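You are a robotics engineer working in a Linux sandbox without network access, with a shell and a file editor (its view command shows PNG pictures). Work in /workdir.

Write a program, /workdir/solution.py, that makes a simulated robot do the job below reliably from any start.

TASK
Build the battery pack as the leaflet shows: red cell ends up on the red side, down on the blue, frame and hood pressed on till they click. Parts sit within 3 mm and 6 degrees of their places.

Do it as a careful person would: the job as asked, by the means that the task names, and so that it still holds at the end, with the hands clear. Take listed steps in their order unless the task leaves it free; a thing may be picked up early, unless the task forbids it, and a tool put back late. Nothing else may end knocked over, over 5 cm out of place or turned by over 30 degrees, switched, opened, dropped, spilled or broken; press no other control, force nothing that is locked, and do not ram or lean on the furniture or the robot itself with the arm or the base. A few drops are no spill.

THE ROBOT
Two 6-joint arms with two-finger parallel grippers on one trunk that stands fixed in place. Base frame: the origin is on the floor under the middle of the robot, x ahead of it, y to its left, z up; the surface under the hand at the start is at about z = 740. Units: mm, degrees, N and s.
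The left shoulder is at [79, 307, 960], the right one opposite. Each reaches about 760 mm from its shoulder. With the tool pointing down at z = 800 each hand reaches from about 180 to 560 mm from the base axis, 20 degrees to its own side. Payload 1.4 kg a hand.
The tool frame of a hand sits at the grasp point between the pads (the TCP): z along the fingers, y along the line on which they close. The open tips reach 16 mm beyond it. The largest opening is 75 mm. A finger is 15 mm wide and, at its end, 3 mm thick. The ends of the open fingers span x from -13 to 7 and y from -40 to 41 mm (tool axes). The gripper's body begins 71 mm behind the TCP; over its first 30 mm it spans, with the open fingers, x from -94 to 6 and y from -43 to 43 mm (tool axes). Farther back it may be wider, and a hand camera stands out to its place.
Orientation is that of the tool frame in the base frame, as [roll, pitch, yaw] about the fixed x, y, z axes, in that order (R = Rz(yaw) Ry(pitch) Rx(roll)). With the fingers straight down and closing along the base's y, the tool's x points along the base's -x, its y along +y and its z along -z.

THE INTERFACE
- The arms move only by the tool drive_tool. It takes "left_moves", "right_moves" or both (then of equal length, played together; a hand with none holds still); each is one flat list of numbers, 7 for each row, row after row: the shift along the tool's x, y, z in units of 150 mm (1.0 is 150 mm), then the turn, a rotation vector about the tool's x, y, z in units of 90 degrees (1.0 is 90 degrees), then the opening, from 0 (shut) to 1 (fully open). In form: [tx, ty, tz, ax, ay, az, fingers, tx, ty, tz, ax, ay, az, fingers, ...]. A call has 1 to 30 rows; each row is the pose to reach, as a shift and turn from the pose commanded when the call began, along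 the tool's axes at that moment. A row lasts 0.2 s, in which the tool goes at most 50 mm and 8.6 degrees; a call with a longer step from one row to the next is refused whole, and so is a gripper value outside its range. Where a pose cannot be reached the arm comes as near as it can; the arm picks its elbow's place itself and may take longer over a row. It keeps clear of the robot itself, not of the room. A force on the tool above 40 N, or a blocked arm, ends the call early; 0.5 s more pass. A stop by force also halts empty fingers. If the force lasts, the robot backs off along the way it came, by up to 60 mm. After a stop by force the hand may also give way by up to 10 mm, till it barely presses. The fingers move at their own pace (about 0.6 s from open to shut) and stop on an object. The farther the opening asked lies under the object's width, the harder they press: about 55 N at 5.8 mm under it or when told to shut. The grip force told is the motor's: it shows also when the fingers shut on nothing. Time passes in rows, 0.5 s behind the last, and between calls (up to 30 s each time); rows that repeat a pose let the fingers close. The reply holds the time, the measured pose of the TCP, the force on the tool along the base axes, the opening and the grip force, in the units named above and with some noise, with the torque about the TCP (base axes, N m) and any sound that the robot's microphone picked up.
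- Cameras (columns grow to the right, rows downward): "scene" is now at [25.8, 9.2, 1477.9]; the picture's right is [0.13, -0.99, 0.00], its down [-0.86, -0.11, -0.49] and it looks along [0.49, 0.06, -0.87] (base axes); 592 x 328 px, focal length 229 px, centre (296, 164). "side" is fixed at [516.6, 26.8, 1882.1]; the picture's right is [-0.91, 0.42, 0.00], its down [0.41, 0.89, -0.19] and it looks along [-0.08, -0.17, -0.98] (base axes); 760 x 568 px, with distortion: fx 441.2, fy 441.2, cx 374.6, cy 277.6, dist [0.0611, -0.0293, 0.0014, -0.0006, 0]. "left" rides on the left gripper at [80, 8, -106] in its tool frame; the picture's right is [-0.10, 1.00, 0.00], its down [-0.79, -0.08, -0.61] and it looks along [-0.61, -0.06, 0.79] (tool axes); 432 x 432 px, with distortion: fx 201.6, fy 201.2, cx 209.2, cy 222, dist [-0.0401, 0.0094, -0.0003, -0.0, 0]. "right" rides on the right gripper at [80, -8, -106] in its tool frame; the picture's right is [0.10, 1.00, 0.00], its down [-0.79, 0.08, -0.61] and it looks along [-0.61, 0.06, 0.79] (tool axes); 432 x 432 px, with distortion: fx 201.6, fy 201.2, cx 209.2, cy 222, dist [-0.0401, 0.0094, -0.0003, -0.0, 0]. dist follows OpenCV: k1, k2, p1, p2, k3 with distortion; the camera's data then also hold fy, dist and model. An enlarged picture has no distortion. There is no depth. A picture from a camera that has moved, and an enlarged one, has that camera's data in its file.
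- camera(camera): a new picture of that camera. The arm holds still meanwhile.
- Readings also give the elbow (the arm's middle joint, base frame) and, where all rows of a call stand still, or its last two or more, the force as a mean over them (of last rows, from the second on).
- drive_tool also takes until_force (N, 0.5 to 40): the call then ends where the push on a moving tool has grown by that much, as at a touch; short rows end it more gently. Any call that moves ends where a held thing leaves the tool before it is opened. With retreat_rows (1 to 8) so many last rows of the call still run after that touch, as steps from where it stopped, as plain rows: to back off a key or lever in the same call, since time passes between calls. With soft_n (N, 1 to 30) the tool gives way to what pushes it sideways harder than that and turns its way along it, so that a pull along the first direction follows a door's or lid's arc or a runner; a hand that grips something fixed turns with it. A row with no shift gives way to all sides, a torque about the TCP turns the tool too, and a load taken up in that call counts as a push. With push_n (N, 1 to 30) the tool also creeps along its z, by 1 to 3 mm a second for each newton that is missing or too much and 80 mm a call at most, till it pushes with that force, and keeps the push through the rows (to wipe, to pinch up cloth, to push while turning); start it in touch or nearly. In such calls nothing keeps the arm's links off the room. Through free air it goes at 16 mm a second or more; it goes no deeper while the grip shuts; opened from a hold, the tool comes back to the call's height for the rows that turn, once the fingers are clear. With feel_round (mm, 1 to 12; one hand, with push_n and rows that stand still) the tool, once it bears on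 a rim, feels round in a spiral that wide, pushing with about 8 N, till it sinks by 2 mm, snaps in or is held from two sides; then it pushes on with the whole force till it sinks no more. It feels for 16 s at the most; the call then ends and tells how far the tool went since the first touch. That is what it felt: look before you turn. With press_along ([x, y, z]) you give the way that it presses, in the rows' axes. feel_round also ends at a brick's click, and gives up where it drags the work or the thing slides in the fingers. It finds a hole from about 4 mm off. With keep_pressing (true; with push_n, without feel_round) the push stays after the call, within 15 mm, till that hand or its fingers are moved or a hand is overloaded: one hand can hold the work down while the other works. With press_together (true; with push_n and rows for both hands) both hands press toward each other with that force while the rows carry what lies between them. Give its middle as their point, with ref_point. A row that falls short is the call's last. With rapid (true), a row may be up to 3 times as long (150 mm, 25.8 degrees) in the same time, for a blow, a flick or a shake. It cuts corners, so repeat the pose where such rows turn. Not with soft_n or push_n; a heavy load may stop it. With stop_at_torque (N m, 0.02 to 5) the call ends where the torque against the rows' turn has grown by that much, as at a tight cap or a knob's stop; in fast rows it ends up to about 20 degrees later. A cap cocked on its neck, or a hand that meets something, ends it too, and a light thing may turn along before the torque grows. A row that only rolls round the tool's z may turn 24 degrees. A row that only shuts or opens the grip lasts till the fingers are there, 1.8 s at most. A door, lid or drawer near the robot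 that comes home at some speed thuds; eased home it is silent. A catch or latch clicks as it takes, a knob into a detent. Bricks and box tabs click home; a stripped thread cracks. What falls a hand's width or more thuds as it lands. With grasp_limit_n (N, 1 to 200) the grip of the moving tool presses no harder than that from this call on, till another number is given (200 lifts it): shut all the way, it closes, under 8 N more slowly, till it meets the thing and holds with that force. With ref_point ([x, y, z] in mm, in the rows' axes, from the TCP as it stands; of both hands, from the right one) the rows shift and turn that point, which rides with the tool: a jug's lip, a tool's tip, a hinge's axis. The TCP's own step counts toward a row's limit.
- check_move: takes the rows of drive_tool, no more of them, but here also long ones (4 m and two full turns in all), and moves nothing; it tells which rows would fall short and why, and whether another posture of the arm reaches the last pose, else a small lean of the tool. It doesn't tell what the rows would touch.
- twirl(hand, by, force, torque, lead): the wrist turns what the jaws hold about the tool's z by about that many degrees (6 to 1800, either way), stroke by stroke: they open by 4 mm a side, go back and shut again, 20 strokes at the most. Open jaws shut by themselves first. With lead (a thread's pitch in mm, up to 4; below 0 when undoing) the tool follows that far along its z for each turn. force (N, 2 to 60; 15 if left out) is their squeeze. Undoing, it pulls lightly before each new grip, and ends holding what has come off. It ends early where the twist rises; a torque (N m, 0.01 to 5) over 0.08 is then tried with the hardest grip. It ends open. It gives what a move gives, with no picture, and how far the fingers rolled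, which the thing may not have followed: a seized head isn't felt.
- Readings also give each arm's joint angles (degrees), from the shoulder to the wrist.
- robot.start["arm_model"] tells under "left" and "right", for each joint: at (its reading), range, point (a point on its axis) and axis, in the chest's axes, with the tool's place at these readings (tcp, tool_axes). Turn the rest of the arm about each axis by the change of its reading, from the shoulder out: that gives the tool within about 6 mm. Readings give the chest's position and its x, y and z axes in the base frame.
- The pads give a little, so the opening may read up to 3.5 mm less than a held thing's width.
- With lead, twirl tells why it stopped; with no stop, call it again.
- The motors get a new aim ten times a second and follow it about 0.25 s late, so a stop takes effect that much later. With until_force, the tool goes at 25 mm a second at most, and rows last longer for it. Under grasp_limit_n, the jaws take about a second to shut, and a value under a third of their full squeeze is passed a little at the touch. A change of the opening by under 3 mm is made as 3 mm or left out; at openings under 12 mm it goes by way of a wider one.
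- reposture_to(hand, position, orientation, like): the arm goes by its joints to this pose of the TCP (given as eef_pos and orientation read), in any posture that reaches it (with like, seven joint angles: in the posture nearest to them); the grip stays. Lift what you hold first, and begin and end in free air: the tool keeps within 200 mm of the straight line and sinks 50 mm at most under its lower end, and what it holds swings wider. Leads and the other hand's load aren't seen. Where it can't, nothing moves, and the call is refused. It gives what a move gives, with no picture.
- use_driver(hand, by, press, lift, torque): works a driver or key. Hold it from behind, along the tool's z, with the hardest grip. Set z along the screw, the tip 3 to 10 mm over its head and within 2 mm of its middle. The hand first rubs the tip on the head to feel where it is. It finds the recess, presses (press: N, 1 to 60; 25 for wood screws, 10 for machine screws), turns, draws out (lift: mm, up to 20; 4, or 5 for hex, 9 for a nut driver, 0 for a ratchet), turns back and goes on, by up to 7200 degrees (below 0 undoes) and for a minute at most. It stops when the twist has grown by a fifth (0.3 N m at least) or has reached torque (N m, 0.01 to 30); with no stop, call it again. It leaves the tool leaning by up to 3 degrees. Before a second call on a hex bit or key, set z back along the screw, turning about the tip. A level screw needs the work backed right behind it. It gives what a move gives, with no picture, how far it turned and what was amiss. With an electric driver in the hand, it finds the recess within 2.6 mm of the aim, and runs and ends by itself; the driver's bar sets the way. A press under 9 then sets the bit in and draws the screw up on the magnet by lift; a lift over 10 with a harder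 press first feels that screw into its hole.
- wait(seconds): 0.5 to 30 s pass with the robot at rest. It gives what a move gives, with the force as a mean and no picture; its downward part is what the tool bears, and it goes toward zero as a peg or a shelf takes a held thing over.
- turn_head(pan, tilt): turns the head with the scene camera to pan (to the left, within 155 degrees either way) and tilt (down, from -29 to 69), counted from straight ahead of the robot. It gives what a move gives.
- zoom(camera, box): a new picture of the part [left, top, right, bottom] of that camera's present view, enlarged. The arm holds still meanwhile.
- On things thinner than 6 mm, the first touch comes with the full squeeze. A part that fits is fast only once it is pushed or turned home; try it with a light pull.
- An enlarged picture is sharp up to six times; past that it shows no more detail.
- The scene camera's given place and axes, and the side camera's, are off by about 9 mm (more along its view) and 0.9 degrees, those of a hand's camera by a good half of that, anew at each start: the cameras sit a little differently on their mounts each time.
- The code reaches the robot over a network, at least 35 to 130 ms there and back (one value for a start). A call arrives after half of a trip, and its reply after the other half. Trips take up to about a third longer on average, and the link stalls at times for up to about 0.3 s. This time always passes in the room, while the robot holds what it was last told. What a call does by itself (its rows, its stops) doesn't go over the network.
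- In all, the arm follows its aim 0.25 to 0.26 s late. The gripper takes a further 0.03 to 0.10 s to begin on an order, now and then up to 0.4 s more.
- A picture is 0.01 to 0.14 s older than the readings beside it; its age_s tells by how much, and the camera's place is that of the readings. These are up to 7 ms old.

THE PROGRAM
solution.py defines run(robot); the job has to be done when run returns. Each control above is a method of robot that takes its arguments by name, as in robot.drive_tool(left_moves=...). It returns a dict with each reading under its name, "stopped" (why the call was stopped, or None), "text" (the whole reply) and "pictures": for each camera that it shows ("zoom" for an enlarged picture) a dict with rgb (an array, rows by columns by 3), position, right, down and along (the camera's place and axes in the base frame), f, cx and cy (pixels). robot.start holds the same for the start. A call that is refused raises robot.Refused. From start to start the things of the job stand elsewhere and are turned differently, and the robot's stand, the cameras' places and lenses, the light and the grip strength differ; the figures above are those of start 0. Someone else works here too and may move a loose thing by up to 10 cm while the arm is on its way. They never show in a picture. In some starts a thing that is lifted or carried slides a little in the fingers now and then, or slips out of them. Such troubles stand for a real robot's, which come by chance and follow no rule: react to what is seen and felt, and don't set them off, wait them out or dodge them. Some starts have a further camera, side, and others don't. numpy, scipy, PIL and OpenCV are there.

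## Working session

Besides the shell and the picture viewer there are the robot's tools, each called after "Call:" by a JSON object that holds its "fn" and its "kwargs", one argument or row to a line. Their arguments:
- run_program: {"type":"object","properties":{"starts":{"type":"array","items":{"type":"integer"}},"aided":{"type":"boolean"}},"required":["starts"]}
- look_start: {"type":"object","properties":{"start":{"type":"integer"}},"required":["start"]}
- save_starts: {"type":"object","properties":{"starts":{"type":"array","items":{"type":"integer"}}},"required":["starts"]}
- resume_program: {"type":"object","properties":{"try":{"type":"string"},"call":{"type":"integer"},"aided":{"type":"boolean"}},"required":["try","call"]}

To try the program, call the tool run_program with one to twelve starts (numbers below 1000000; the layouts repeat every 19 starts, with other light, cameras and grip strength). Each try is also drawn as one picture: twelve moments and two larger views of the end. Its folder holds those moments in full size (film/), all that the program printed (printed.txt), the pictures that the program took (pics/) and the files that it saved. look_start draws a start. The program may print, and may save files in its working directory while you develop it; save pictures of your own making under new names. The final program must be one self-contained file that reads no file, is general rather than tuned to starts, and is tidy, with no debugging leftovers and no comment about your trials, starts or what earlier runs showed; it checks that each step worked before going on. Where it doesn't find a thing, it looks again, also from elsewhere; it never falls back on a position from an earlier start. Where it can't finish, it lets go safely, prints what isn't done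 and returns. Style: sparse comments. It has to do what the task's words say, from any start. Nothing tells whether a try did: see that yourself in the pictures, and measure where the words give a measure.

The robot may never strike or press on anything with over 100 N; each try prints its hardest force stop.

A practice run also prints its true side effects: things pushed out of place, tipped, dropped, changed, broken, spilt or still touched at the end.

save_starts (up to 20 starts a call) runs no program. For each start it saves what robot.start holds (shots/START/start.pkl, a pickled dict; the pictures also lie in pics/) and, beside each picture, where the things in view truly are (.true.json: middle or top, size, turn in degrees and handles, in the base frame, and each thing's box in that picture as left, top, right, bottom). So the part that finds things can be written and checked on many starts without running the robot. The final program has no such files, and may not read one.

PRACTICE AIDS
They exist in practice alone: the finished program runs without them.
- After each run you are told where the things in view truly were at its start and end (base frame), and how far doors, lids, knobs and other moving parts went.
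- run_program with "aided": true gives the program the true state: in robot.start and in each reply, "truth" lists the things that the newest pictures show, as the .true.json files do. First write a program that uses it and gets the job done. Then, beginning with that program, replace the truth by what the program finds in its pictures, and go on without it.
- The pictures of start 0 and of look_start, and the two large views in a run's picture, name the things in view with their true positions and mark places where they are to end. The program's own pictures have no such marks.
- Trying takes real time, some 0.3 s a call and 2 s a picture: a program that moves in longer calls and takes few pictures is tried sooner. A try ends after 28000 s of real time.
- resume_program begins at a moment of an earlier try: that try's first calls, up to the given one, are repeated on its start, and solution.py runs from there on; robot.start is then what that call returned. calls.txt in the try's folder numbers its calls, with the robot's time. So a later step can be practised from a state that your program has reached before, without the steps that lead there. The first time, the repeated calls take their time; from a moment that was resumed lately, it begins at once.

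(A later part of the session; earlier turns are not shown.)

```bash
cd /workdir && cat kin.py arm.py
```

```text
"""Builds the battery pack: cells, frame, bus bars, board and hood, each guided home by a hand camera."""
import re

import cv2
import numpy as np
from scipy.linalg import block_diag
from scipy.spatial.transform import Rotation

DEG = np.pi / 180
TABLE = 740.
JOINT_LOW = np.array([-140, -88, 2, -88, -80, -118])
JOINT_HIGH = np.array([140, 118, 175, 88, 80, 118])
STIFFNESS = np.array([80, 80, 80, 10, 10, 10]) * 1000 * DEG ** 2  # N mm for a degree squared
WRIST = np.array([44, 0, 166.3])


def rx(a):
    c, s = np.cos(a * DEG), np.sin(a * DEG)
    return np.array([[1, 0, 0], [0, c, -s], [0, s, c]])


def ry(a):
    c, s = np.cos(a * DEG), np.sin(a * DEG)
    return np.array([[c, 0, s], [0, 1, 0], [-s, 0, c]])


def rz(a):
    c, s = np.cos(a * DEG), np.sin(a * DEG)
    return np.array([[c, -s, 0], [s, c, 0], [0, 0, 1]])


def pose(R=None, p=(0, 0, 0)):
    T = np.eye(4)
    if R is not None:
        T[:3, :3] = R
    T[:3, 3] = p
    return T


def shift(x, y, z):
    return pose(None, (x, y, z))


def inv(T):
    return pose(T[:3, :3].T, -T[:3, :3].T @ T[:3, 3])


def twist(v):
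    return pose(Rotation.from_rotvec(np.array(v[3:], float), degrees=True).as_matrix(), v[:3])


def untwist(T):
    return np.r_[T[:3, 3], Rotation.from_matrix(T[:3, :3]).as_rotvec(degrees=True)]


def apply(T, P):
    return np.asarray(P, float) @ T[:3, :3].T + T[:3, 3]


def norm(v):
    return np.linalg.norm(v, axis=-1)


def lean(T):
    return np.arccos(np.clip(T[2, 2], -1, 1)) / DEG


def grid(xs, ys, zs):
    return np.array(np.meshgrid(xs, ys, zs, indexing='ij'), float).reshape(3, -1).T


def tool(azimuth, tilt, roll=0):
    """Fingers down, then tilted outward toward the azimuth."""
    return rz(azimuth) @ ry(180 - tilt) @ rz(roll)


def fk(foot, q):
    """Pose of the tool of an arm whose first joint stands at foot."""
    R = rz(q[0])
    p = foot + R @ (20, 0, 0)
    for angle, link in zip(q[1:4], ((0, 0, 264), (-60, 0, 245), (0, 0, 74))):
        R = R @ ry(angle)
        p = p + R @ link
    R = R @ rx(q[4]) @ rz(q[5])
    return pose(R, p + R @ WRIST)


def ik(foot, T):
    """Joint angles for one pose or many, and how much room (about mm) they leave to the arm's limits."""
    R = T[..., :3, :3]
    x, y, z = np.moveaxis(T[..., :3, 3] - R @ WRIST - foot, -1, 0)
    azimuth = np.arctan2(y, x)
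    c, s = np.cos(azimuth)[..., None], np.sin(azimuth)[..., None]
    ahead, left = c * R[..., 0, :] + s * R[..., 1, :], c * R[..., 1, :] - s * R[..., 0, :]
    pitch = np.arctan2(ahead[..., 2], R[..., 2, 2]) % (2 * np.pi)
    r, z = np.hypot(x, y) - 20 - 74 * np.sin(pitch), z - 74 * np.cos(pitch)
    upper, fore, span = 264, 252.24, np.hypot(r, z)
    bend = np.arccos(np.clip((span ** 2 - upper ** 2 - fore ** 2) / (2 * upper * fore), -1, 1))
    shoulder = np.arctan2(r, z) - np.arctan2(fore * np.sin(bend), upper + fore * np.cos(bend))
    elbow = bend + 13.76 * DEG
    q = np.stack([azimuth, shoulder, elbow, pitch - shoulder - elbow, -np.arcsin(np.clip(left[..., 2], -1, 1)),
                  np.arctan2(left[..., 0], left[..., 1])], -1) / DEG
    return q, np.minimum(upper + fore - span, 2 * np.minimum(q - JOINT_LOW, JOINT_HIGH - q).min(-1))


def forearm(foot, q):
    """Points along the forearm, for one posture or many."""
    azimuth, shoulder, elbow = np.moveaxis(q[..., :3, None] * DEG, -2, 0)
    part = 252.24 * np.array([0, .33, .67, 1])
    r = 20 + 264 * np.sin(shoulder) + part * np.sin(shoulder + elbow - 13.76 * DEG)
    z = 264 * np.cos(shoulder) + part * np.cos(shoulder + elbow - 13.76 * DEG)
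    return foot + np.stack([r * np.cos(azimuth), r * np.sin(azimuth), z], -1)


def jacobian(q, point=(0, 0, 0)):
    """Shift (mm) of a point of the tool and its turn (degrees), in base axes, for each degree of each joint."""
    T = fk(0, q) @ shift(*point)
    local = np.array([untwist(inv(T) @ fk(0, q + step) @ shift(*point)) for step in np.eye(6) * .01]).T * 100
    return np.r_[T[:3, :3] @ local[:3], T[:3, :3] @ local[3:]]
from plan import *  #dev
from trace_ import *  #dev

PLAY = np.array([.3, .5, .5, .6, .35, .3])  # degrees by which a joint trails its command
WEIGHTS = dict(plus=.68, minus=.68, frame=.3, red=.3, blue=.3, board=.2, hood=1.2)


class Trouble(Exception):
    """A step went wrong and has to be begun again."""


class Arm:
    """One arm. Its joints and its foot truly lie off from the readings by a bias that the pictures teach."""

    def __init__(self, robot, name):
        self.robot, self.name, self.side = robot, name, 1 if name == 'left' else -1
        self.origin = np.array([60, 300 * self.side, 960.])
        self.bias, self.trusted, self.lead = np.zeros(9), np.zeros(9), np.array([-PLAY, PLAY])
        self.held, self.hold, self.hop, self.gripped, self.clicks = None, None, None, 0, 0
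        self.note(robot.start)
        self.aim, self.opening, self.unsure, self.seen_at = self.q, 75., True, self.q
        if name not in robot.start.get('pictures', {}): robot.start.setdefault('pictures', {}).update(robot.camera(camera=name)['pictures'])  #dev
        self.lens = robot.start['pictures'][name]
        self.mount = inv(self.tcp) @ camera_pose(self.lens)
        self.hand, self.calibrated, self.parked = Hand(self.mount[:3, 3]), False, False

    def note(self, reply):
        turn = Rotation.from_euler('xyz', reply[self.name + '_orientation'], degrees=True)
        self.q = ik(self.origin, pose(turn.as_matrix(), reply[self.name + '_eef_pos']))[0]
        self.width = reply[self.name + '_width']
        self.force = np.array(reply.get(self.name + '_mean force', reply[self.name + '_ft_force']))
        self.reply = reply

    @property
    def offset(self):
        return self.bias[:6]

    @property
    def foot(self):
        return self.origin + self.bias[6:]

    @property
    def tcp(self):
        return fk(self.foot, self.q + self.offset)

    def azimuth(self, point):
        return np.arctan2(point[1] - self.foot[1], point[0] - self.foot[0]) / DEG

    def reach(self, T):
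        q, room = ik(self.foot, T)
        read = q - self.offset
        bend = np.maximum(read[..., 2] - 13.76, 0) * DEG
        return q, np.minimum(np.minimum(room, 516 * (1 - np.cos(bend / 2)) + 3),
                             2 * np.minimum(read - JOINT_LOW, JOINT_HIGH - read).min(-1))

    def jump(self, q):
        """Go by the joints, which also settles where the arm is commanded to be."""
        T = fk(self.origin, q)
        angles = Rotation.from_matrix(T[:3, :3]).as_euler('xyz', degrees=True)
        self.note(self.robot.reposture_to(hand=self.name, position=T[:3, 3].tolist(), orientation=angles.tolist(),
                                          like=list(self.reply[self.name + '_joint angles'])))
        self.aim, self.unsure = q, False

    def drive(self, aims, opening=None):
        """Command these joint angles, one row each."""
        self.opening = self.opening if opening is None else float(np.clip(opening, 0, 75))
        pending, calls, last = list(aims)[::-1], [], self.aim
        while pending:
            step = untwist(inv(fk(0, last)) @ fk(0, pending[-1]))
            if norm(step[:3]) > 47 or norm(step[3:]) > 7.6:
                pending.append((last + pending[-1]) / 2)
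                continue
            if not calls or len(calls[-1]) == 30 or norm(calls[-1][-1][1][3:]) > 82:
                calls.append([])
                back = inv(fk(0, last))
            last = pending.pop()
            calls[-1].append((last, untwist(back @ fk(0, last))))
        for rows in calls:
            moves = [np.r_[move / ((150,) * 3 + (90,) * 3), self.opening / 75] for _, move in rows]
            self.note(self.robot.drive_tool(**{self.name + '_moves': np.concatenate(moves).tolist()}))
            self.aim, self.parked = rows[-1][0], False
            self.clicks += bool(re.search('heard:.*(snap|click)', self.reply['text']))
            extra(self.reply)  #dev
            if self.reply['stopped'] or 'out of reach' in self.reply['text']:
                self.aim, self.unsure = self.q, True
                raise Trouble('the %s arm %s' % (self.name, 'was stopped' if self.reply['stopped'] else 'fell short'))

    def give(self, force, point, q=None):
        """How far the command must lie beyond the joints for the tool's point to push with that force."""
        return jacobian(self.q + self.offset if q is None else q, point)[:3].T @ force / STIFFNESS

    def follow(self, qs, opening=None, free=True):
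        """Move through these true postures, leading each joint by its play."""
        sag = 0
        if self.held:
            sag = self.give((0, 0, WEIGHTS[self.held.kind]), apply(inv(self.hold), self.held.middle), qs[-1])
        qs = np.array(qs) - self.offset
        still = np.abs(qs - self.q).max(0) < .05
        lead, last, aims = np.clip(self.aim - self.q - sag, *self.lead), self.q, []
        lead[2:4] = self.lead[:, 2:4].mean(0)
        for q in qs:
            moving = (np.abs(q - last) > .004) & ~still
            lead = np.where(moving, np.where(q > last, self.lead[1], self.lead[0]), lead)
            aims.append(np.where(still, self.q, q) + lead + sag)
            last = q
        before = self.q
        self.drive(aims + aims[-1:], opening)
        lag = self.aim - self.q - sag
        if free and not self.unsure:
            for way, known in zip((-1, 1), self.lead):
                sure = (lead == known) & ~still & (np.abs(lag - known) < 1.2)
                known[sure] += ((lag - known) * np.where(np.abs(self.q - before) < .1, .7, .3))[sure]
                known[:] = way * np.clip(way * known, -.3, 1.5)
        log('    mv', self.name[0], 'dq', last - before, 'err', self.q - last, 'lag', lag, level=2)  #dev
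        log('    LAG', self.side, *(self.q), *np.sign(lead - self.lead.mean(0)) * ~still, *lag, *(last - before), int(free), int(bool(self.held)))  #dev

    def glide(self, T, pace=8, **how):
        """Straight to T, gently at both ends; pace is in mm or twice degrees for a row."""
        start = self.tcp
        step = untwist(inv(start) @ T)
        t = np.linspace(0, 1, 4 + int(1.5 * max(norm(step[:3]), 2 * norm(step[3:])) / pace))[1:]
        qs, room = ik(self.foot, np.array([start @ twist(step * k) for k in t * t * (3 - 2 * t)]))
        if room.min() < -3:
            raise Trouble('a pose is out of the reach of the %s arm' % self.name)
        self.follow(qs, **how)

    def sweep(self, qs, opening=None):
        """Along a planned path, gently at both ends."""
        qs = np.r_[[self.q + self.offset], qs]
        Ts = np.array([fk(0, q) for q in qs])
        far = np.maximum(norm(np.diff(Ts[:, :3, 3], axis=0)), 5 * np.abs(np.diff(qs, axis=0)).max(1))
        far = np.r_[0, np.cumsum(far)]
        t = np.linspace(0, 1, 5 + int(far[-1] / (18 if self.held else 24)))[1:]
        at = far[-1] * t * t * (3 - 2 * t)
        self.follow(np.array([np.interp(at, far, joint) for joint in qs.T]).T, opening)

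    def nudge(self, T, point, height, turn):
        """Bring a point of the tool to its place in T with as few joints as the leeway in height and turn allows."""
        q = self.q + self.offset
        now, goal = self.tcp @ shift(*point), T @ shift(*point)
        wanted = np.r_[goal[:3, 3] - now[:3, 3], now[:3, :3] @ untwist(inv(now) @ goal)[3:]]
        leeway = np.array([.25, .25, height, turn, turn, turn])
        J = jacobian(q, point) / leeway[:, None]
        for joints in ([4, 5], [2, 4, 5], [1, 2, 4, 5], [1, 2, 3, 4, 5], [0, 1, 2, 4, 5], [0, 1, 2, 3, 4, 5]):
            step = np.zeros(6)
            step[joints] = np.linalg.lstsq(J[:, joints], wanted / leeway, rcond=1e-4)[0]
            if np.abs(J @ step - wanted / leeway).max() < 1:
                break
        if np.abs(step).max() > 4:
            return self.glide(T, 4)
        self.follow([q + step * k for k in (.1, .4, .8, 1)])

    def downhill(self, point):
        """Shift of a point of the tool for each mm that the shoulder alone lowers it, and the degrees that takes."""
        way = jacobian(self.q + self.offset, point)[:3, 1]
        return way / -way[2], 1 / -way[2]

    def sink(self, point, depth):
        """Lower a point with the shoulder alone, as the wrist sticks and jumps."""
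        step = np.eye(6)[1] * self.downhill(point)[1] * depth
        self.follow([self.q + self.offset + step * k for k in np.linspace(0, 1, 6)[1:]], free=False)

    def push(self, force, point):
        """Press down with a point of the tool, beyond the joints' play, and ease off again."""
        per_newton = self.give((.08 * (force > 8), 0, -1), point)
        play = np.where(per_newton > 0, self.lead[1], self.lead[0]) * np.minimum(np.abs(per_newton) / .15, 1)
        ramp = np.r_[force * np.array([.1, .3, .55, .8, 1, 1, 1, 1]), np.minimum(force, (force * .6, force * .3, 1))]
        start = apply(self.tcp, point)  #dev
        self.drive([self.q + play + per_newton * f for f in ramp])
        self.drive([self.q] * 2)
        log('    push', force, 'moved', apply(self.tcp, point) - start, 'clicks', self.clicks)  #dev

    def set_fingers(self, opening):
        self.drive([self.aim] * 4, opening)

    def zoom(self, box):
        view = View(self.robot.zoom(camera=self.name, box=[float(v) for v in box])['pictures']['zoom'])
        view.cam = self.tcp @ self.mount
        return view

    def look(self, points):
        """An enlarged picture that holds these points of the room."""
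        X = apply(inv(self.tcp @ self.mount), points)
        uv = X[:, :2] / np.maximum(X[:, 2:], 20) * self.lens['f'] + (self.lens['cx'], self.lens['cy'])
        size = np.array(self.lens['rgb'].shape[1::-1])
        lo, hi = np.clip(uv.min(0), 0, size), np.clip(uv.max(0), 0, size)
        side = np.clip((hi - lo).max() + 8, 76, size.min() - 60)
        corner = np.clip((lo + hi - side) / 2, 0, size - side)
        return self.zoom(np.r_[corner, corner + side])

    def find_mount(self):
        """Where the camera truly sits, from how it sees the fingers."""
        self.set_fingers(55)
        centre = np.array([self.lens['cx'], self.lens['cy']])
        view = self.zoom(np.r_[centre - (75, 55), centre + (75, 95)])
        shape, T = finger_outline(self.width), inv(self.mount)
        guess = slide(view, shape, [shift(0, 0, z) @ T for z in range(-18, 19, 3)], 70)
        T, quality, _ = refine(view, shape, guess, (6, 6, 6, .5, .5, .5), reach=(8, 5, 3, 3), prior=T)
        log('mount', self.name, untwist(self.mount @ T), quality)  #dev
        snap('mount', view, [(shape, T)])  #dev
        if quality > .55:
            self.mount, self.calibrated = inv(T), True
            self.hand = Hand(self.mount[:3, 3])
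        return self.calibrated
```

```bash
cd /workdir && cat plan.py
```

```text
from survey import *  #dev

PAD = np.array([(7, 0, 3.3), (5.7, 0, 16.4), (-5.4, 0, 16.4), (-17.2, 0, 3.3)])
# Heights of a part's underside over the bench: clear of the pack, meeting its guides, let go.
HEIGHTS = dict(plus=(92, 43.7, 31), minus=(92, 43.7, 31), frame=(98, 84, 79), red=(104, 91, 84), blue=(104, 91, 84),
               board=(122, 112, 96), hood=(122, 84, 40))
LIFT = 45.


def pinch(x, y, lowest, azimuth, tilt, level=6):
    """Tool pose whose pads reach down to lowest and, level mm above that, are centred on x, y."""
    corners = PAD @ tool(0, tilt).T
    z = corners[:, 2] - corners[:, 2].min() - level
    cuts = [corners[i - 1, 0] + (corners[i, 0] - corners[i - 1, 0]) * z[i - 1] / (z[i - 1] - z[i])
            for i in range(4) if z[i - 1] * z[i] <= 0]
    return pose(rz(azimuth), (x, y, lowest)) @ pose(tool(0, tilt), (-np.mean(cuts), 0, -corners[:, 2].min()))


class Hand:
    """Spheres that fill the gripper, its camera and the wrist."""

    def __init__(self, camera):
        rows = []
        for z in (14.6, 10, 5, -2, -10, -20, -32, -45, -58):
            back, thick = finger_section(z)
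            r = thick / 2
            for x in np.linspace(back + r, 6 - r, 2 + int((6 - back) / (thick + 6))):
                rows += [(x, k * r, z, r + max(0, -z) * .06, k, 8 if z > -5 else 2) for k in (-1, 1)]
        rows += [(x, y, z, 21, 0, 1) for x, y, z in grid((-78, -44, -10), (-28, 0, 28), (-76, -96))]
        rows += [(-44, 0, -130, 40, 0, 1), (-44, 0, -166, 45, 0, 1), (*camera, 18, 0, 1), (45, camera[1], -106, 12, 0, 1)]
        rows = np.array(rows, float)
        self.centres, self.radii, self.sides, self.gains = rows[:, :3], rows[:, 3], rows[:, 4], rows[:, 5]

    def spheres(self, Ts, widths):
        local = self.centres + np.multiply.outer(np.multiply.outer(widths, self.sides) / 2, (0, 1, 0))
        return local @ Ts[:, :3, :3].transpose(0, 2, 1) + Ts[:, None, :3, 3]


def hood_walls():
    s = Shape()
    for k in (-1, 1):
        s.box(-32.5, 32.5, 51.5 * k, 54 * k, 0, 83, '')
    s.box(-32.5, 32.5, -54, 54, 80.5, 83, '')
    return s


def tows():
    """Grips of a nearly level hand on a lying hood, one finger over the other: on its upper wall or on its handle."""
    rows = []
    for roll, a, _ in grid((-90, 90), range(-90, 91, 10), 0):
        spots = [((-30, y, 63.7), a, 80, 2.5, 26, 3) for y in (-25, 0, 25) if abs(a) < 75]
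        spots += [((55.5, 14 * np.sign(a), 32.5), a + 180, 72, 10.6, 30, 6 + (80 - abs(a)) / 10)]
        for spot, azimuth, tilt, width, gap, cost in spots:
            R = tool(azimuth, tilt, roll)
            rows.append((inv(HOOD_LYING) @ pose(R, spot - R @ (-2, 0, 10)), width, gap, cost, False))
    return rows


class Grips:
    """The ways to hold one kind of part. Those not marked final only serve to move it about the bench."""

    def __init__(self, kind):
        rows, tilts = [], range(-28, 60, 4)
        if kind in CELLS:
            rows = [(pinch(0, 0, 54, 0, t), 21, 38, abs(t - 40) / 12, True) for t in range(-40, 72, 4)]
            lying = inv(CELL_LYING)
            rows += [(lying @ pinch(x, 0, 3.5, a, t, 7), 21, 38, 4, False) for x in (0, 22) for a in (0, 180) for t in tilts[::2]]
            rows += [(lying @ pinch(0, 0, 4, 90, 20, 6.5), 70, 75, 9, False)]
        elif kind in ('red', 'blue'):
            width = 12 if kind == 'red' else 9
            rows = [(pinch(0, STUD, 11, a, t), width, 28, 0, True) for a in range(0, 360, 10) for t in tilts]
            rows += [(pinch(0, y, 1.5, a, t, 4), 20, 38, 4, False) for y in (-42, -5, 42) for a in (90, 270) for t in tilts]
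        elif kind == 'board':
            rows = [(pinch(0, 0, 6, a, t), 13.6, 25, 0, a == 0) for a in (0, 180) for t in range(-28, 60, 2)]
            rows += [(pinch(0, 0, 6, a, t), 21.8, 36, 0, False) for a in (90, 270) for t in tilts]
        elif kind == 'frame':
            rows = [(pinch(x, 44, 13.5, a, t, 3.5), 4, 14, 0, True) for x in (-13, 13) for a in range(0, 360, 15) for t in tilts]
            rows += [(pinch(0, y, 2, 90, t), 57, 74, abs(y) / 20, False) for y in (-38, 0) for t in tilts]
        elif kind == 'hood':
            rows = [(pinch(0, 0, z, 0, t, 5), 44, 60, z - 85.5, t > 0) for t in range(-62, 104, 3) for z in (85.5, 89)]
            rows += [(pinch(0, 0, 86, 90, t, 5), 10.6, 28, 6, False) for t in range(-60, 104, 8)]
        towing = tows() if kind == 'hood' else []
        self.T, self.width, self.gap, self.cost, self.final = (np.array(column) for column in zip(*rows, *towing))
        self.tow = np.arange(len(self.T)) >= len(rows)
        self.entry = np.where(self.tow[:, None], -32 * self.T[:, :3, 2], (0, 0, 7 * (kind == 'hood')))
        hand = Hand((80, 0, -106))
        P = hand.spheres(self.T, self.gap)
        room = np.where(hand.gains < 8, SHAPES[kind].distance(P), 99)
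        room = np.where(np.outer(self.tow, hand.sides != 0), hood_walls().distance(P) - 2, room - 8 * self.tow[:, None])
        self.cost = np.where((room - hand.radii).min(1) > 0, self.cost, np.inf)


GRIPS = {kind: Grips(kind) for kind in NAMES}


class Hop:
    """One carry: the arm takes a part at source by grip number index and sets it down at target."""

    def __init__(self, arm, kind, index, source, target, final, cost):
        self.arm, self.source, self.target, self.final, self.cost = arm, source, target, final, cost
        grips = GRIPS[kind]
        self.grip, self.width, self.gap = grips.T[index], grips.width[index], grips.gap[index]
        self.entry, self.tow = grips.entry[index], grips.tow[index]


class Planner:
    """Knows what stands where, and finds grips and ways that keep clear of it."""

    def __init__(self):
        self.arms, self.walls, self.hands, self.loose, self.placed = [], [], [], [], []
        self.base = self.bench = None

    def obstacles(self, skip=None):
        return ([(t, 0) for t in [self.base] + self.placed if t is not skip] + [(t, 6) for t in self.walls + self.hands] +
                [(t, 3 if t.rough is None else 6) for t in self.loose if t is not skip])

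    def room(self, P, radii, gains, skip=None):
        """Least gap between each set of spheres and the bench with all that is on it."""
        least = ((P[..., 2] - TABLE - radii) * gains).min(-1)
        least = np.minimum(least, (norm(P[..., :2]) - 130 - radii).min(-1))
        for thing, margin in self.obstacles(skip):
            near = norm(P - thing.centre) < norm(np.ptp(thing.shape.bounds(), axis=0)) / 2 + radii + 45
            gaps = np.full(near.shape, 99.)
            gaps[near] = thing.shape.distance(apply(inv(thing.T), P[near]))
            least = np.minimum(least, ((gaps - radii - margin) * (1 if margin else gains)).min(-1))
        return least

    def clearance(self, arm, Ts, widths, skip=None, gains=True):
        P = np.concatenate([arm.hand.spheres(Ts, widths), forearm(arm.foot, ik(arm.foot, Ts)[0])], 1)
        return self.room(P, np.r_[arm.hand.radii, [45] * 4], np.r_[arm.hand.gains, [1] * 4] if gains else 1, skip)

    @staticmethod
    def strain(arm, Ts, lift):
        """What it costs the arm to stand at each pose and to rise from it; infinite where it can't."""
        cost = 0
        for up in (0, lift):
            q, room = arm.reach(shift(0, 0, up) @ Ts)
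            cost = np.maximum(cost, np.where(room > 6, 40 / np.maximum(room - 3, 1), np.inf) +
                              (q[..., 4] / 45) ** 2 + (q[..., 5] / 110) ** 4)
        return cost

    def costs(self, arm, kind, poses, lift, skip=None, subset=True, check=True, gap=None):
        """Cost of each grip at each pose."""
        grips = GRIPS[kind]
        index = np.flatnonzero(subset & np.isfinite(grips.cost))
        Ts, tow = poses[:, None] @ grips.T[index], grips.tow[index]
        inward = (Ts[..., :2, 2] * (Ts[..., :2, 3] - arm.foot[:2])).sum(-1) < 250
        slant = np.where(tow, 1 + poses[:, None, 2, 0] + inward, np.abs(Ts[..., 2, 1]))
        level, cost = slant < .2, np.full(slant.shape, np.inf)
        stops = [Ts]
        if kind == 'hood':
            stops.append(Ts.copy())
            stops[1][..., :3, 3] += grips.entry[index] @ poses[:, :3, :3].transpose(0, 2, 1)
        cost[level] = np.max([self.strain(arm, stop[level], lift) for stop in stops], 0) + 10 * slant[level]
        ok = np.isfinite(cost)
        if check and ok.any():
            widths = np.broadcast_to((grips.gap if gap is None else grips.width + gap)[index], ok.shape)[ok]
            room = np.min([self.clearance(arm, shift(0, 0, up) @ stop[ok], widths, skip) for up in (0, lift) for stop in stops], 0)
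            cost[ok] += np.where(room > 0, 20 / (np.clip(room, 0, 20) + 2), np.inf)
        out = np.full((len(poses), len(grips.T)), np.inf)
        out[:, index] = cost
        return out

    def takes(self, thing, T):
        """For each arm and grip: the cost of taking the thing at T, and the equivalent pose that gives it."""
        poses = T @ symmetries(thing.kind)
        cost = np.array([self.costs(arm, thing.kind, poses, LIFT, thing) for arm in self.arms]) + GRIPS[thing.kind].cost
        return cost.min(1), poses[cost.argmin(1)]

    def seatings(self, thing, seat):
        """For each arm and grip: the cost of seating the thing, and its pose when it is let go."""
        hover, _, release = HEIGHTS[thing.kind]
        poses, extra = self.base.T @ shift(0, 0, release - seat[2, 3]) @ seat @ symmetries(thing.kind), 0
        if thing.kind == 'board':
            poses, extra = np.array([poses[0] @ pose(ry(-a)) for a in (0, 4, 8)]), np.array([[0], [3], [8]])
        cost = np.array([self.costs(arm, thing.kind, poses, hover - release, thing, GRIPS[thing.kind].final, gap=8)
                         for arm in self.arms]) + extra
        return cost.min(1), poses[cost.argmin(1)]

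    def on_bench(self, points):
        return all(cv2.pointPolygonTest(self.bench, (float(x), float(y)), False) > 0 for x, y, _ in points)

    def free_spots(self, thing, radius):
        spots = grid(range(250, 600, 25), range(-500, 501, 25), TABLE + 11)
        around = spots[:, None] + circle(0, 0, radius + 40, [0], 8)
        on_bench = np.array([self.on_bench(ring) for ring in around])
        room = np.min([other.shape.distance(apply(inv(other.T), spots)) for other, _ in self.obstacles(thing)], 0)
        spots, room = spots[on_bench & (room > radius + 22)], room[on_bench & (room > radius + 22)]
        chosen = []
        for spot in spots[np.argsort(-room)]:
            if all(norm(spot - other) > 45 for other in chosen):
                chosen.append(spot)
        return np.array(chosen).reshape(-1, 3)[:, :2]

    def rests(self, thing):
        """Poses in which the thing could be set down on free parts of the bench."""
        kind, radius = thing.kind, norm(np.ptp(thing.shape.bounds(), axis=0)[:2]) / 2
        if kind in CELLS:
            upright = spread_out(self.free_spots(thing, 20), [0], UPRIGHT)
            lying = spread_out(self.free_spots(thing, 38)[:30], range(0, 360, 30), CELL_LYING)
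            return np.r_[upright, lying] if lean(thing.T) > 30 else upright
        spots = self.free_spots(thing, radius + 15 * (kind == 'hood'))
        upright = spread_out(spots, range(0, 360 // len(symmetries(kind)), 15), UPRIGHT)
        return np.r_[upright, spread_out(spots, range(0, 360, 15), HOOD_LYING)] if kind == 'hood' else upright

    def at_rests(self, thing, rests, known, check=False):
        """For each rest: the least total cost over the known arms and grips, with that arm, grip and pose."""
        turns = symmetries(thing.kind)
        poses = (rests[:, None] @ turns).reshape(-1, 4, 4)
        if len(poses) > 800:
            halves = (self.at_rests(thing, half, known, check) for half in np.array_split(rests, 2))
            return [np.concatenate(column) for column in zip(*halves)]
        total = []
        for arm, cost in zip(self.arms, known):
            subset = np.zeros(len(cost), bool)
            usable = np.flatnonzero(np.isfinite(cost))
            subset[usable[np.argsort(cost[usable])[:120]][::1 + min(len(usable), 120) // 41]] = True
            total.append(self.costs(arm, thing.kind, poses, LIFT, thing, subset, check).astype(np.float32)
                         .reshape(len(rests), len(turns), -1) + cost.astype(np.float32))
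        total = np.stack(total, 1)
        arm, turn, index = np.unravel_index(total.reshape(len(rests), -1).argmin(1), total.shape[1:])
        return total.min((1, 2, 3)), arm, index, rests @ turns[turn]

    def plan(self, thing, seat, depth=2):
        """The first carry of the cheapest way to bring the thing to its seat, or None."""
        return self.plan_from(thing, thing.T, self.seatings(thing, seat), None, depth)

    def plan_from(self, thing, T, seatings, rests, depth):
        (take, sources), (put, targets), best = self.takes(thing, T), seatings, None
        if np.isinf(take).all() or np.isinf(put).all():
            return None
        a, i = np.unravel_index((take + put).argmin(), take.shape)
        if np.isfinite(take[a, i] + put[a, i]):
            best = Hop(self.arms[a], thing.kind, i, sources[a, i], targets[a, i], True, take[a, i] + put[a, i])
        if depth == 0 or best and best.cost < take.min() + put.min() + 14:
            return best
        rests = self.rests(thing) if rests is None else rests
        if not len(rests):
            return best
        first = self.at_rests(thing, rests, take)[0] + norm(rests[:, :2, 3] - T[:2, 3]) / 300
        total = first + self.at_rests(thing, rests, put)[0]
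        for chosen in np.split(np.argsort(total)[:150], (10, 40)):
            chosen = chosen[np.isfinite(total[chosen])]
            if len(chosen):
                down, arms, indices, poses = self.at_rests(thing, rests[chosen], take, True)
                cost = down + self.at_rests(thing, rests[chosen], put, True)[0] + 10
                k = cost.argmin()
                if cost[k] < (best.cost if best else np.inf):
                    return Hop(self.arms[arms[k]], thing.kind, indices[k], sources[arms[k], indices[k]], poses[k], False, cost[k])
        if best or depth == 1:
            return best
        reachable = np.flatnonzero(np.isfinite(first))
        for k in reachable[np.argsort(first[reachable])][::max(1, len(reachable) // 40)][:12]:
            down, (a,), (i,), (target,) = self.at_rests(thing, rests[[k]], take, True)
            onward = np.isfinite(down[0]) and self.plan_from(thing, target, seatings, rests, 1)
            if onward:
                return Hop(self.arms[a], thing.kind, i, sources[a, i], target, False, down[0] + onward.cost + 10)
        return None

    def way_down(self, arm):
        """A pose on the bench at which the arm can put down what it holds; failing that, where it took it."""
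        thing = arm.held
        poses = (self.rests(thing)[:, None] @ symmetries(thing.kind)).reshape(-1, 4, 4)
        for arm.hold in () if arm.hop.tow else (arm.hold, arm.hop.grip):
            Ts = poses @ arm.hold
            cost = self.strain(arm, Ts, LIFT) + 5 * np.abs(Ts[:, 2, 1]) + norm(poses[:, :2, 3] - (430, 130 * arm.side)) / 60
            cost += 30 * (poses[:, 2, 2] < .5) * (thing.kind in CELLS)
            for k in np.argsort(cost)[:min(300, np.isfinite(cost).sum())]:
                if self.clearance(arm, Ts[[k]], np.array([arm.width + 14]), thing)[0] > 3:
                    return poses[k]
        return arm.hop.source

    def fingertips(self, thing, spot, azimuths, width):
        """The arm and pose that best set both fingertips down about a spot, with the cost of it."""
        tilts = np.tile(np.arange(0, 72, 2), len(azimuths))
        Ts = np.array([pinch(*spot, a, t, .1) for a, t in zip(np.repeat(azimuths, 36), tilts)])
        best = (np.inf, None, None)
        for arm in self.arms:
            cost = self.strain(arm, Ts, 25) + tilts / 8
            ok = np.isfinite(cost)
            if ok.any():
                room = self.clearance(arm, shift(0, 0, 2) @ Ts[ok], np.full(ok.sum(), width), thing)
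                cost[ok] += np.where(room > 0, 20 / (np.clip(room, 0, 20) + 2), np.inf)
            best = min(best, (cost.min() + norm(arm.tcp[:3, 3] - spot) / 100, arm, Ts[cost.argmin()]), key=lambda c: c[0])
        return best

    def overlook(self, arm, point, swing=0, tilt=15, roll=0):
        """A pose from which the arm's camera looks down at a point from the robot's side, or None."""
        azimuth = arm.azimuth(point) + swing
        R = tool(azimuth, tilt, roll)
        for rise, distance, _ in grid((40, 30, 22), range(230, 480, 20), 0):
            T = pose(R, point - rz(azimuth) @ ry(rise) @ (distance, 0, 0) - R @ arm.mount[:3, 3])
            if arm.reach(T)[1] > 12 and self.clearance(arm, T[None], np.array([75.]), gains=False)[0] > 35:
                return T
        return None

    def vantage(self, arm, point):
        """A pose from which this arm's camera watches a point of the pack from its own side."""
        choices = grid(range(25, 90, 10), range(270, 480, 30), range(0, 50, 8))
        Ts = np.array([pose(R, point - rz(-arm.side * azimuth) @ ry(62 - tilt * .7) @ (distance, 0, 0) - R @ arm.mount[:3, 3])
                       for azimuth, distance, tilt in choices for R in [tool(-arm.side * azimuth, tilt)]])
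        cost = self.strain(arm, Ts, 0) + choices[:, 1] / 25 + np.abs(choices[:, 0] - 70) / 12 + np.abs(choices[:, 2] - 34) / 6
        ok = np.isfinite(cost)
        cost[ok] += np.where(self.clearance(arm, Ts[ok], np.full(ok.sum(), 75.), gains=False) > 45, 0, np.inf)
        return Ts[cost.argmin()] if np.isfinite(cost.min()) else None

    def path(self, arm, goal):
        """Postures that lead the arm and its load through free air to the goal."""
        start, width = arm.tcp, max(arm.width, arm.opening)
        load = np.zeros((0, 3))
        if arm.held:
            lo, hi = arm.held.shape.bounds()
            load = grid(*(np.linspace(a, b, 2 + int((b - a) / 22)) for a, b in zip(lo, hi)))
            load = apply(inv(arm.hold), load[arm.held.shape.distance(load) < 5])

        def raised(T, up, back):
            inward = arm.foot[:2] - T[:2, 3]
            return shift(*inward * back / norm(inward), up) @ T

        def sweep(*corners):
            qs = np.array([ik(arm.foot, T)[0] for T in corners])
            legs = [np.linspace(a, b, 2 + int(np.abs(b - a).max() / 1.5)) for a, b in zip(qs, qs[1:])]
            return np.vstack([leg[1:] for leg in legs])
        steps = ((0, 0), (25, 0), (55, 5), (55, 45), (100, 40), (150, 90), (200, 160))
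        ways = [(raised(start, *a), raised(goal, *b)) for _, a, b in
                sorted((sum(a) + sum(b), a, b) for a in steps for b in steps)]
        home = fk(arm.foot, np.array([0, -5, 85, 55, 0, 0.]))
        ways += [(a, home, b) for a, b in ways[::4]]
        best = (-np.inf, None)
        for way in ways:
            if min(arm.reach(T)[1] for T in way) < min(3, arm.reach(start)[1]):
                continue
            qs = sweep(start, *way, goal)
            Ts = np.array([start] + [fk(arm.foot, q) for q in qs])
            room = self.clearance(arm, Ts, np.full(len(Ts), width), arm.held, False)
            if len(load):
                room = np.minimum(room, self.room(load @ Ts[:, :3, :3].transpose(0, 2, 1) + Ts[:, None, :3, 3], 0, 1, arm.held))
            need = np.minimum(room[0] + .3 * norm(Ts[:, :3, 3] - start[:3, 3]), room[-1] + .3 * norm(Ts[:, :3, 3] - goal[:3, 3]))
            spare = (room - np.minimum(need - 1, 20)).min()
            if spare >= 0:
                return qs
            best = max(best, (spare, qs), key=lambda c: c[0])
        return best[1]
```

```bash
cd /workdir && cat eyes.py
```

```text
from arm import *  #dev

PARK = np.array([85, -10, 80, 75, 0, 0.])
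# What the filter estimates: each arm's bias, the places of the base and of a loose thing, and the seat of a part in the fingers.
BIAS, BASE, LOOSE, HOLD = np.arange(18).reshape(2, 9), np.arange(18, 21), np.arange(21, 24), np.arange(24, 30)


def bias_doubt():
    """Covariance of an arm's bias. Hand down in front of the shoulder, the readings are right to some millimetres."""
    spread = np.diag([.7, 1.2, 1.2, 3.5, 2, 3, 4, 4, 2.5])
    spread[6:] -= jacobian(np.array([0, 25, 75, 80, 0, 0.]))[:3] @ spread[:6]
    return spread @ spread.T


class Workplace(Planner):
    """Keeps the planner's knowledge up to date from the cameras."""

    def __init__(self, robot):
        super().__init__()
        self.robot, self.arms = robot, [Arm(robot, 'left'), Arm(robot, 'right')]
        self.todo, self.pairs, self.sighted = list(SEATS), {}, False
        self.doubt = block_diag(bias_doubt(), bias_doubt(), np.diag(np.r_[20, 20, 2, np.zeros(9)] ** 2))

    def other(self, arm):
        return self.arms[arm is self.arms[0]]

    def travel(self, arm, goal, opening=None):
        self.park(self.other(arm))
        self.move(arm, goal, opening)

    def beside(self, arm, plan, *args):
        """Plan for one arm with the other one's hand in the way."""
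        other = self.other(arm)
        self.hands = [] if other.parked else [Thing('hand', other.tcp, gripper_shape(other.width, True))]
        self.hands += [Thing(other.held.kind, other.tcp @ inv(other.hold))] if other.held else []
        result, self.hands = plan(arm, *args), []
        return result

    def move(self, arm, goal, opening=None):
        path = self.beside(arm, self.path, goal)
        if path is None:
            raise Trouble('there is no clear way for the %s arm' % arm.name)
        arm.sweep(path, opening)
        if arm.unsure:
            arm.jump(arm.q)

    def park(self, arm):
        if not arm.parked:
            q = PARK * (arm.side, 1, 1, 1, 1, 1)
            if self.base:
                self.move(arm, fk(arm.foot, q))
            else:
                arm.jump(q)
            arm.parked = True

    def head_view(self, pan, tilt):
        self.robot.turn_head(pan=pan, tilt=tilt)
        full = self.robot.camera(camera='scene')['pictures']['scene']
        view = View(full)
        uv = view.pixel(apply(inv(view.cam), grid((160, 870), (-660, 730), (TABLE, TABLE + 75))))
        lo, hi, size = np.maximum(uv.min(0), 0), np.minimum(uv.max(0), view.size), view.size * view.f / 800
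        count = np.ceil((hi - lo - 6) / (size - 6)).astype(int)
        corners = grid(*(np.linspace(lo[i], hi[i] - size[i], count[i]) for i in (0, 1)), 0)[:, :2]
        tiles = [self.robot.zoom(camera='scene', box=np.r_[c, c + size].tolist())['pictures']['zoom'] for c in corners]
        pickle.dump((full, tiles), open('survey%d.pkl' % len(glob.glob('survey*')), 'wb'))  #dev
        return View(stitch(full, tiles))

    def survey(self):
        """Find the base and all parts that are not yet in the pack."""
        for arm, slots in zip(self.arms, BIAS):
            self.park(arm)
            self.doubt[slots, slots] += (arm.bias - arm.trusted) ** 2
            arm.bias = arm.trusted
        kinds, best = [kind for kind, _ in self.todo], []
        for pan, tilt in ((0, 55), (20, 62), (-20, 48)):
            survey = Survey(self.head_view(pan, tilt))
            if not self.base:
                self.base = survey.find_base()
                if not self.base:
                    continue
                self.walls = survey.walls
                self.bench = cv2.convexHull(survey.xy[survey.bench].astype(np.float32))
            back = self.base.rough @ inv(self.base.T)
            pack = [Thing(t.kind, back @ t.T, t.shape) for t in [self.base] + self.placed]
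            best = max(best, survey.find_parts(kinds, pack), key=len)
            if sum(t.kind != 'holder' for t in best) == len(kinds):
                break
        self.loose = best
        if self.base:
            self.align()
        log('survey', [(t.kind, np.round(t.centre[:2]).astype(int).tolist(), int(lean(t.T))) for t in self.loose])  #dev

    def align(self):
        """Correct what the head camera saw by what the hand cameras have seen since."""
        self.pairs['base'] = (self.base.rough[:2, 3], self.base.T[:2, 3])
        head, hand = np.moveaxis(list(self.pairs.values()), 1, 0)

        def kernel(a, b):
            return 25 ** 2 + (a - head[0]) @ (b - head[0]).T * .02 ** 2
        weights = np.linalg.solve(kernel(head, head) + 9 * np.eye(len(head)), hand - head)
        for thing in self.loose + self.walls:
            if thing.rough is not None:
                thing.T = shift(*(kernel(thing.rough[None, :2, 3], head) @ weights)[0], 0) @ thing.rough

    def occluders(self, arm, view, thing):
        eye, far = inv(view.cam), norm(thing.centre - view.cam[:3, 3]) + 80
        out = [(t.shape, eye @ t.T) for t in [self.base] + self.placed + self.loose
               if t is not thing and norm(t.centre - view.cam[:3, 3]) < far]
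        return out + [(gripper_shape(each.width, each is not arm), eye @ each.tcp) for each in self.arms
                      if each is arm or not each.parked]

    @staticmethod
    def frame_points(things, margin):
        corners = np.vstack([apply(t.T, t.shape.corners() * ((.65, .7, 1) if t.kind == 'base' else 1)) for t in things])
        return (corners[:, None] + margin * np.r_[np.eye(3), -np.eye(3)]).reshape(-1, 3)

    def find(self, arm, view, thing, doubt, choices):
        """Fit a thing that lies within doubt mm of a pose in one of these lists; gives its pose in the camera's frame."""
        others, eye = self.occluders(arm, view, thing), inv(view.cam)
        middle = apply(eye, thing.centre)
        way, pixels, best = middle / norm(middle), view.f / norm(middle), (None, -1, None)
        spread = np.r_[[max(doubt, 3)] * 3, [2.5 if doubt > 5 or thing is arm.held else 1.5] * 3]
        for poses in choices:
            poses = [eye @ T for T in poses]
            if doubt > 5:
                rolls = (0, -3, 3) if doubt > 15 else (0,)
                poses = [shift(*way * d) @ twist(np.r_[0, 0, 0, way * roll]) @ T for T in poses for roll in rolls
                         for d in np.linspace(-doubt, doubt, 5 if doubt > 15 else 3) * .7]
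            T = slide(view, thing.shape, poses, doubt * pixels, others)
            fit = refine(view, thing.shape, T, spread, others, (9, 6, 4, 3) if doubt > 5 else (6, 4, 3))
            best = max(best, fit, key=lambda c: c[1])
            if best[1] > .66:
                break
        return best

    @staticmethod
    def swung(arm, thing):
        """Lists of poses to try for a thing: as it is known, then turned ever farther about the fingers or on the bench."""
        pivot = apply(arm.tcp, (0, 0, 11)) if thing is arm.held else thing.centre

        def turned(axis, angles):
            return [shift(*pivot) @ twist(np.r_[0, 0, 0, axis * a]) @ shift(*-pivot) @ thing.T for a in angles]
        choices = [[thing.T]]
        if thing.kind != 'base' and (thing.kind not in CELLS or thing is not arm.held and lean(thing.T) > 30):
            choices += [turned(thing.T[:3, 2] if thing is arm.held else np.eye(3)[2], (a, -a)) for a in (6, 12, 18, 24)]
        if thing is arm.held:
            choices += [turned(arm.tcp[:3, 1], (a, -a)) for a in (7, 14, 22, 30)]
        return choices

    def carry_on(self):
        for arm in self.arms:
            if arm.held:
                arm.held.T = arm.tcp @ inv(arm.hold)

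    def observe(self, arm, things, doubt):
        """Take a picture of these things, which lie within doubt mm of their known places; tells which were seen."""
        self.carry_on()
        view = arm.look(self.frame_points(things, max(doubt, 4)))
        self.carry_on()
        return [self.locate(arm, view, thing, doubt if thing is things[0] else min(doubt, 6)) for thing in things]

    def locate(self, arm, view, thing, doubt):
        seen, quality, information = self.find(arm, view, thing, doubt, self.swung(arm, thing)[:None if doubt > 5 else 1])
        n = snap(thing.kind, view, [(thing.shape, seen, self.occluders(arm, view, thing))])  #dev
        log('  see', n, arm.name[0], thing.kind, 'q', quality, 'moved', untwist(inv(thing.T) @ view.cam @ seen))  #dev
        rough = thing.rough
        least = .33 if thing is self.base else .52 if thing.kind == 'hood' and not any(a.held for a in self.arms) else .42
        if quality < least or not self.learn(arm, thing, seen, information):
            return False
        view.cam = arm.tcp @ arm.mount
        self.carry_on()
        log('      offset', arm.bias, 'at', thing.T[:3, 3], 'left', untwist(inv(thing.T) @ view.cam @ seen), level=2)  #dev
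        if thing is self.base and quality > .55:
            arm.trusted, self.sighted = arm.bias, True
        if thing is not self.base and rough is not None:
            if norm(thing.T[:2, 3] - rough[:2, 3] - self.base.T[:2, 3] + self.base.rough[:2, 3]) < 25:
                self.pairs[len(self.pairs)] = (rough[:2, 3], thing.T[:2, 3])
            thing.rough = None
        self.align()
        return True

    def forget(self, slots, spread):
        self.doubt[slots], self.doubt[:, slots] = 0, 0
        self.doubt[slots, slots] = np.square(spread)

    @staticmethod
    def edge_on(thing, eye):
        """Seen nearly edge on, a flat part may seem tipped about its near edge; gives the covariance of that."""
        x, _, z = thing.shape.boxes[0][1]
        tipped = np.r_[np.cross((x * np.sign(eye[0]), 0, z), (0, DEG, 0)), 0, 1, 0]
        return np.outer(tipped, tipped) * (7 * ramp((eye[2] - z) / norm(eye[:2]), .5, .25)) ** 2

    def learn(self, arm, thing, seen, information):
        """Kalman step from the pose of a thing in the arm's camera."""
        holder = next((each for each in self.arms if each.held is thing), None)
        self.forget(LOOSE, (50, 50, 30))
        for each, joints in zip(self.arms, BIAS[:, :6]):
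            moved, each.seen_at = np.abs(each.q - each.seen_at), each.q
            self.doubt[joints, joints] += .03 ** 2
            if moved.max() > .03:
                self.doubt[joints, joints] += (.05 + np.minimum(moved, .5) * (.3, .1, .1, .15, .2, .2)) ** 2
                self.doubt[joints, joints] += min(.005 * norm(moved), .35) ** 2
                self.doubt[HOLD, HOLD] += np.square([.3, .15, .3, .5, .8, .5]) * bool(each.held)

        def tcp(each, x):
            more = x[BIAS[self.arms.index(each)]]
            return fk(each.foot + more[6:], each.q + each.offset + more[:6])

        def slid(T, x):
            return pose(rz(x[2]), T[:3, 3] + (x[0], x[1], 0)) @ pose(T[:3, :3])

        def hold(x):
            return holder.hold @ shift(0, 0, 11) @ twist(x[HOLD]) @ shift(0, 0, -11)

        def miss(x):
            place = tcp(holder, x) @ inv(hold(x)) if holder else slid(thing.T, x[BASE if thing is self.base else LOOSE])
            return untwist(inv(place) @ tcp(arm, x) @ arm.mount @ seen)
        unit = np.eye(len(self.doubt))
        error = miss(unit[0] * 0)
        J = np.array([miss(step) - error for step in unit * .01]).T * 100
        ray = np.r_[inv(seen)[:3, 3] - thing.middle, 0, 0, 0]
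        noise = np.linalg.inv(information) + np.diag([.15, .15, .15, .2, .2, .2]) ** 2 + np.outer(ray, ray) * .005 ** 2
        if holder is arm and thing.kind in FLAT:
            noise += self.edge_on(thing, inv(seen)[:3, 3])
        S = np.linalg.inv(J @ self.doubt @ J.T + noise)
        if holder and error @ S @ error > 25:
            log('  SLIP', error @ S @ error)  #dev
            self.forget(HOLD, (8, 2, 8, 8, 15, 8))
            S = np.linalg.inv(J @ self.doubt @ J.T + noise)
        if error @ S @ error > 60:
            log('  GATE', error @ S @ error)  #dev
            return False
        gain = self.doubt @ J.T @ S
        x, keep = -gain @ error, unit - gain @ J
        self.doubt = keep @ self.doubt @ keep.T + gain @ noise @ gain.T
        if thing is not self.base and not holder:
            thing.T = slid(thing.T, x[LOOSE])
        if holder:
            holder.hold = hold(x)
        for each, slots in zip(self.arms, BIAS):
            each.bias = each.bias + x[slots]
        before, self.base.T = self.base.T, slid(self.base.T, x[BASE])
        for part in self.placed:
            part.T = self.base.T @ inv(before) @ part.T
        return True

    def calibrate(self, arm):
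        """Find the camera's mount from the fingers, then the joint offsets from views of the base."""
        for x, y, z in ((290, 310, 190), (270, 200, 200), (300, 380, 210)):
            if not arm.calibrated:
                self.travel(arm, pose(tool(0, -12), (x, y * arm.side, TABLE + z)), 55)
                arm.find_mount()
        seen = 0
        for how in ((0, 15, 0), (-25, 30, 25), (25, 30, -25), (0, 35, 0), (10, 5, 0)):
            T = self.overlook(arm, self.base.centre, *how)
            if seen < 3 and T is not None:
                self.travel(arm, T)
                seen += self.observe(arm, [self.base], 20 if seen else 45)[0]
        if not arm.calibrated:
            raise Trouble('the %s camera does not see its fingers' % arm.name)
```

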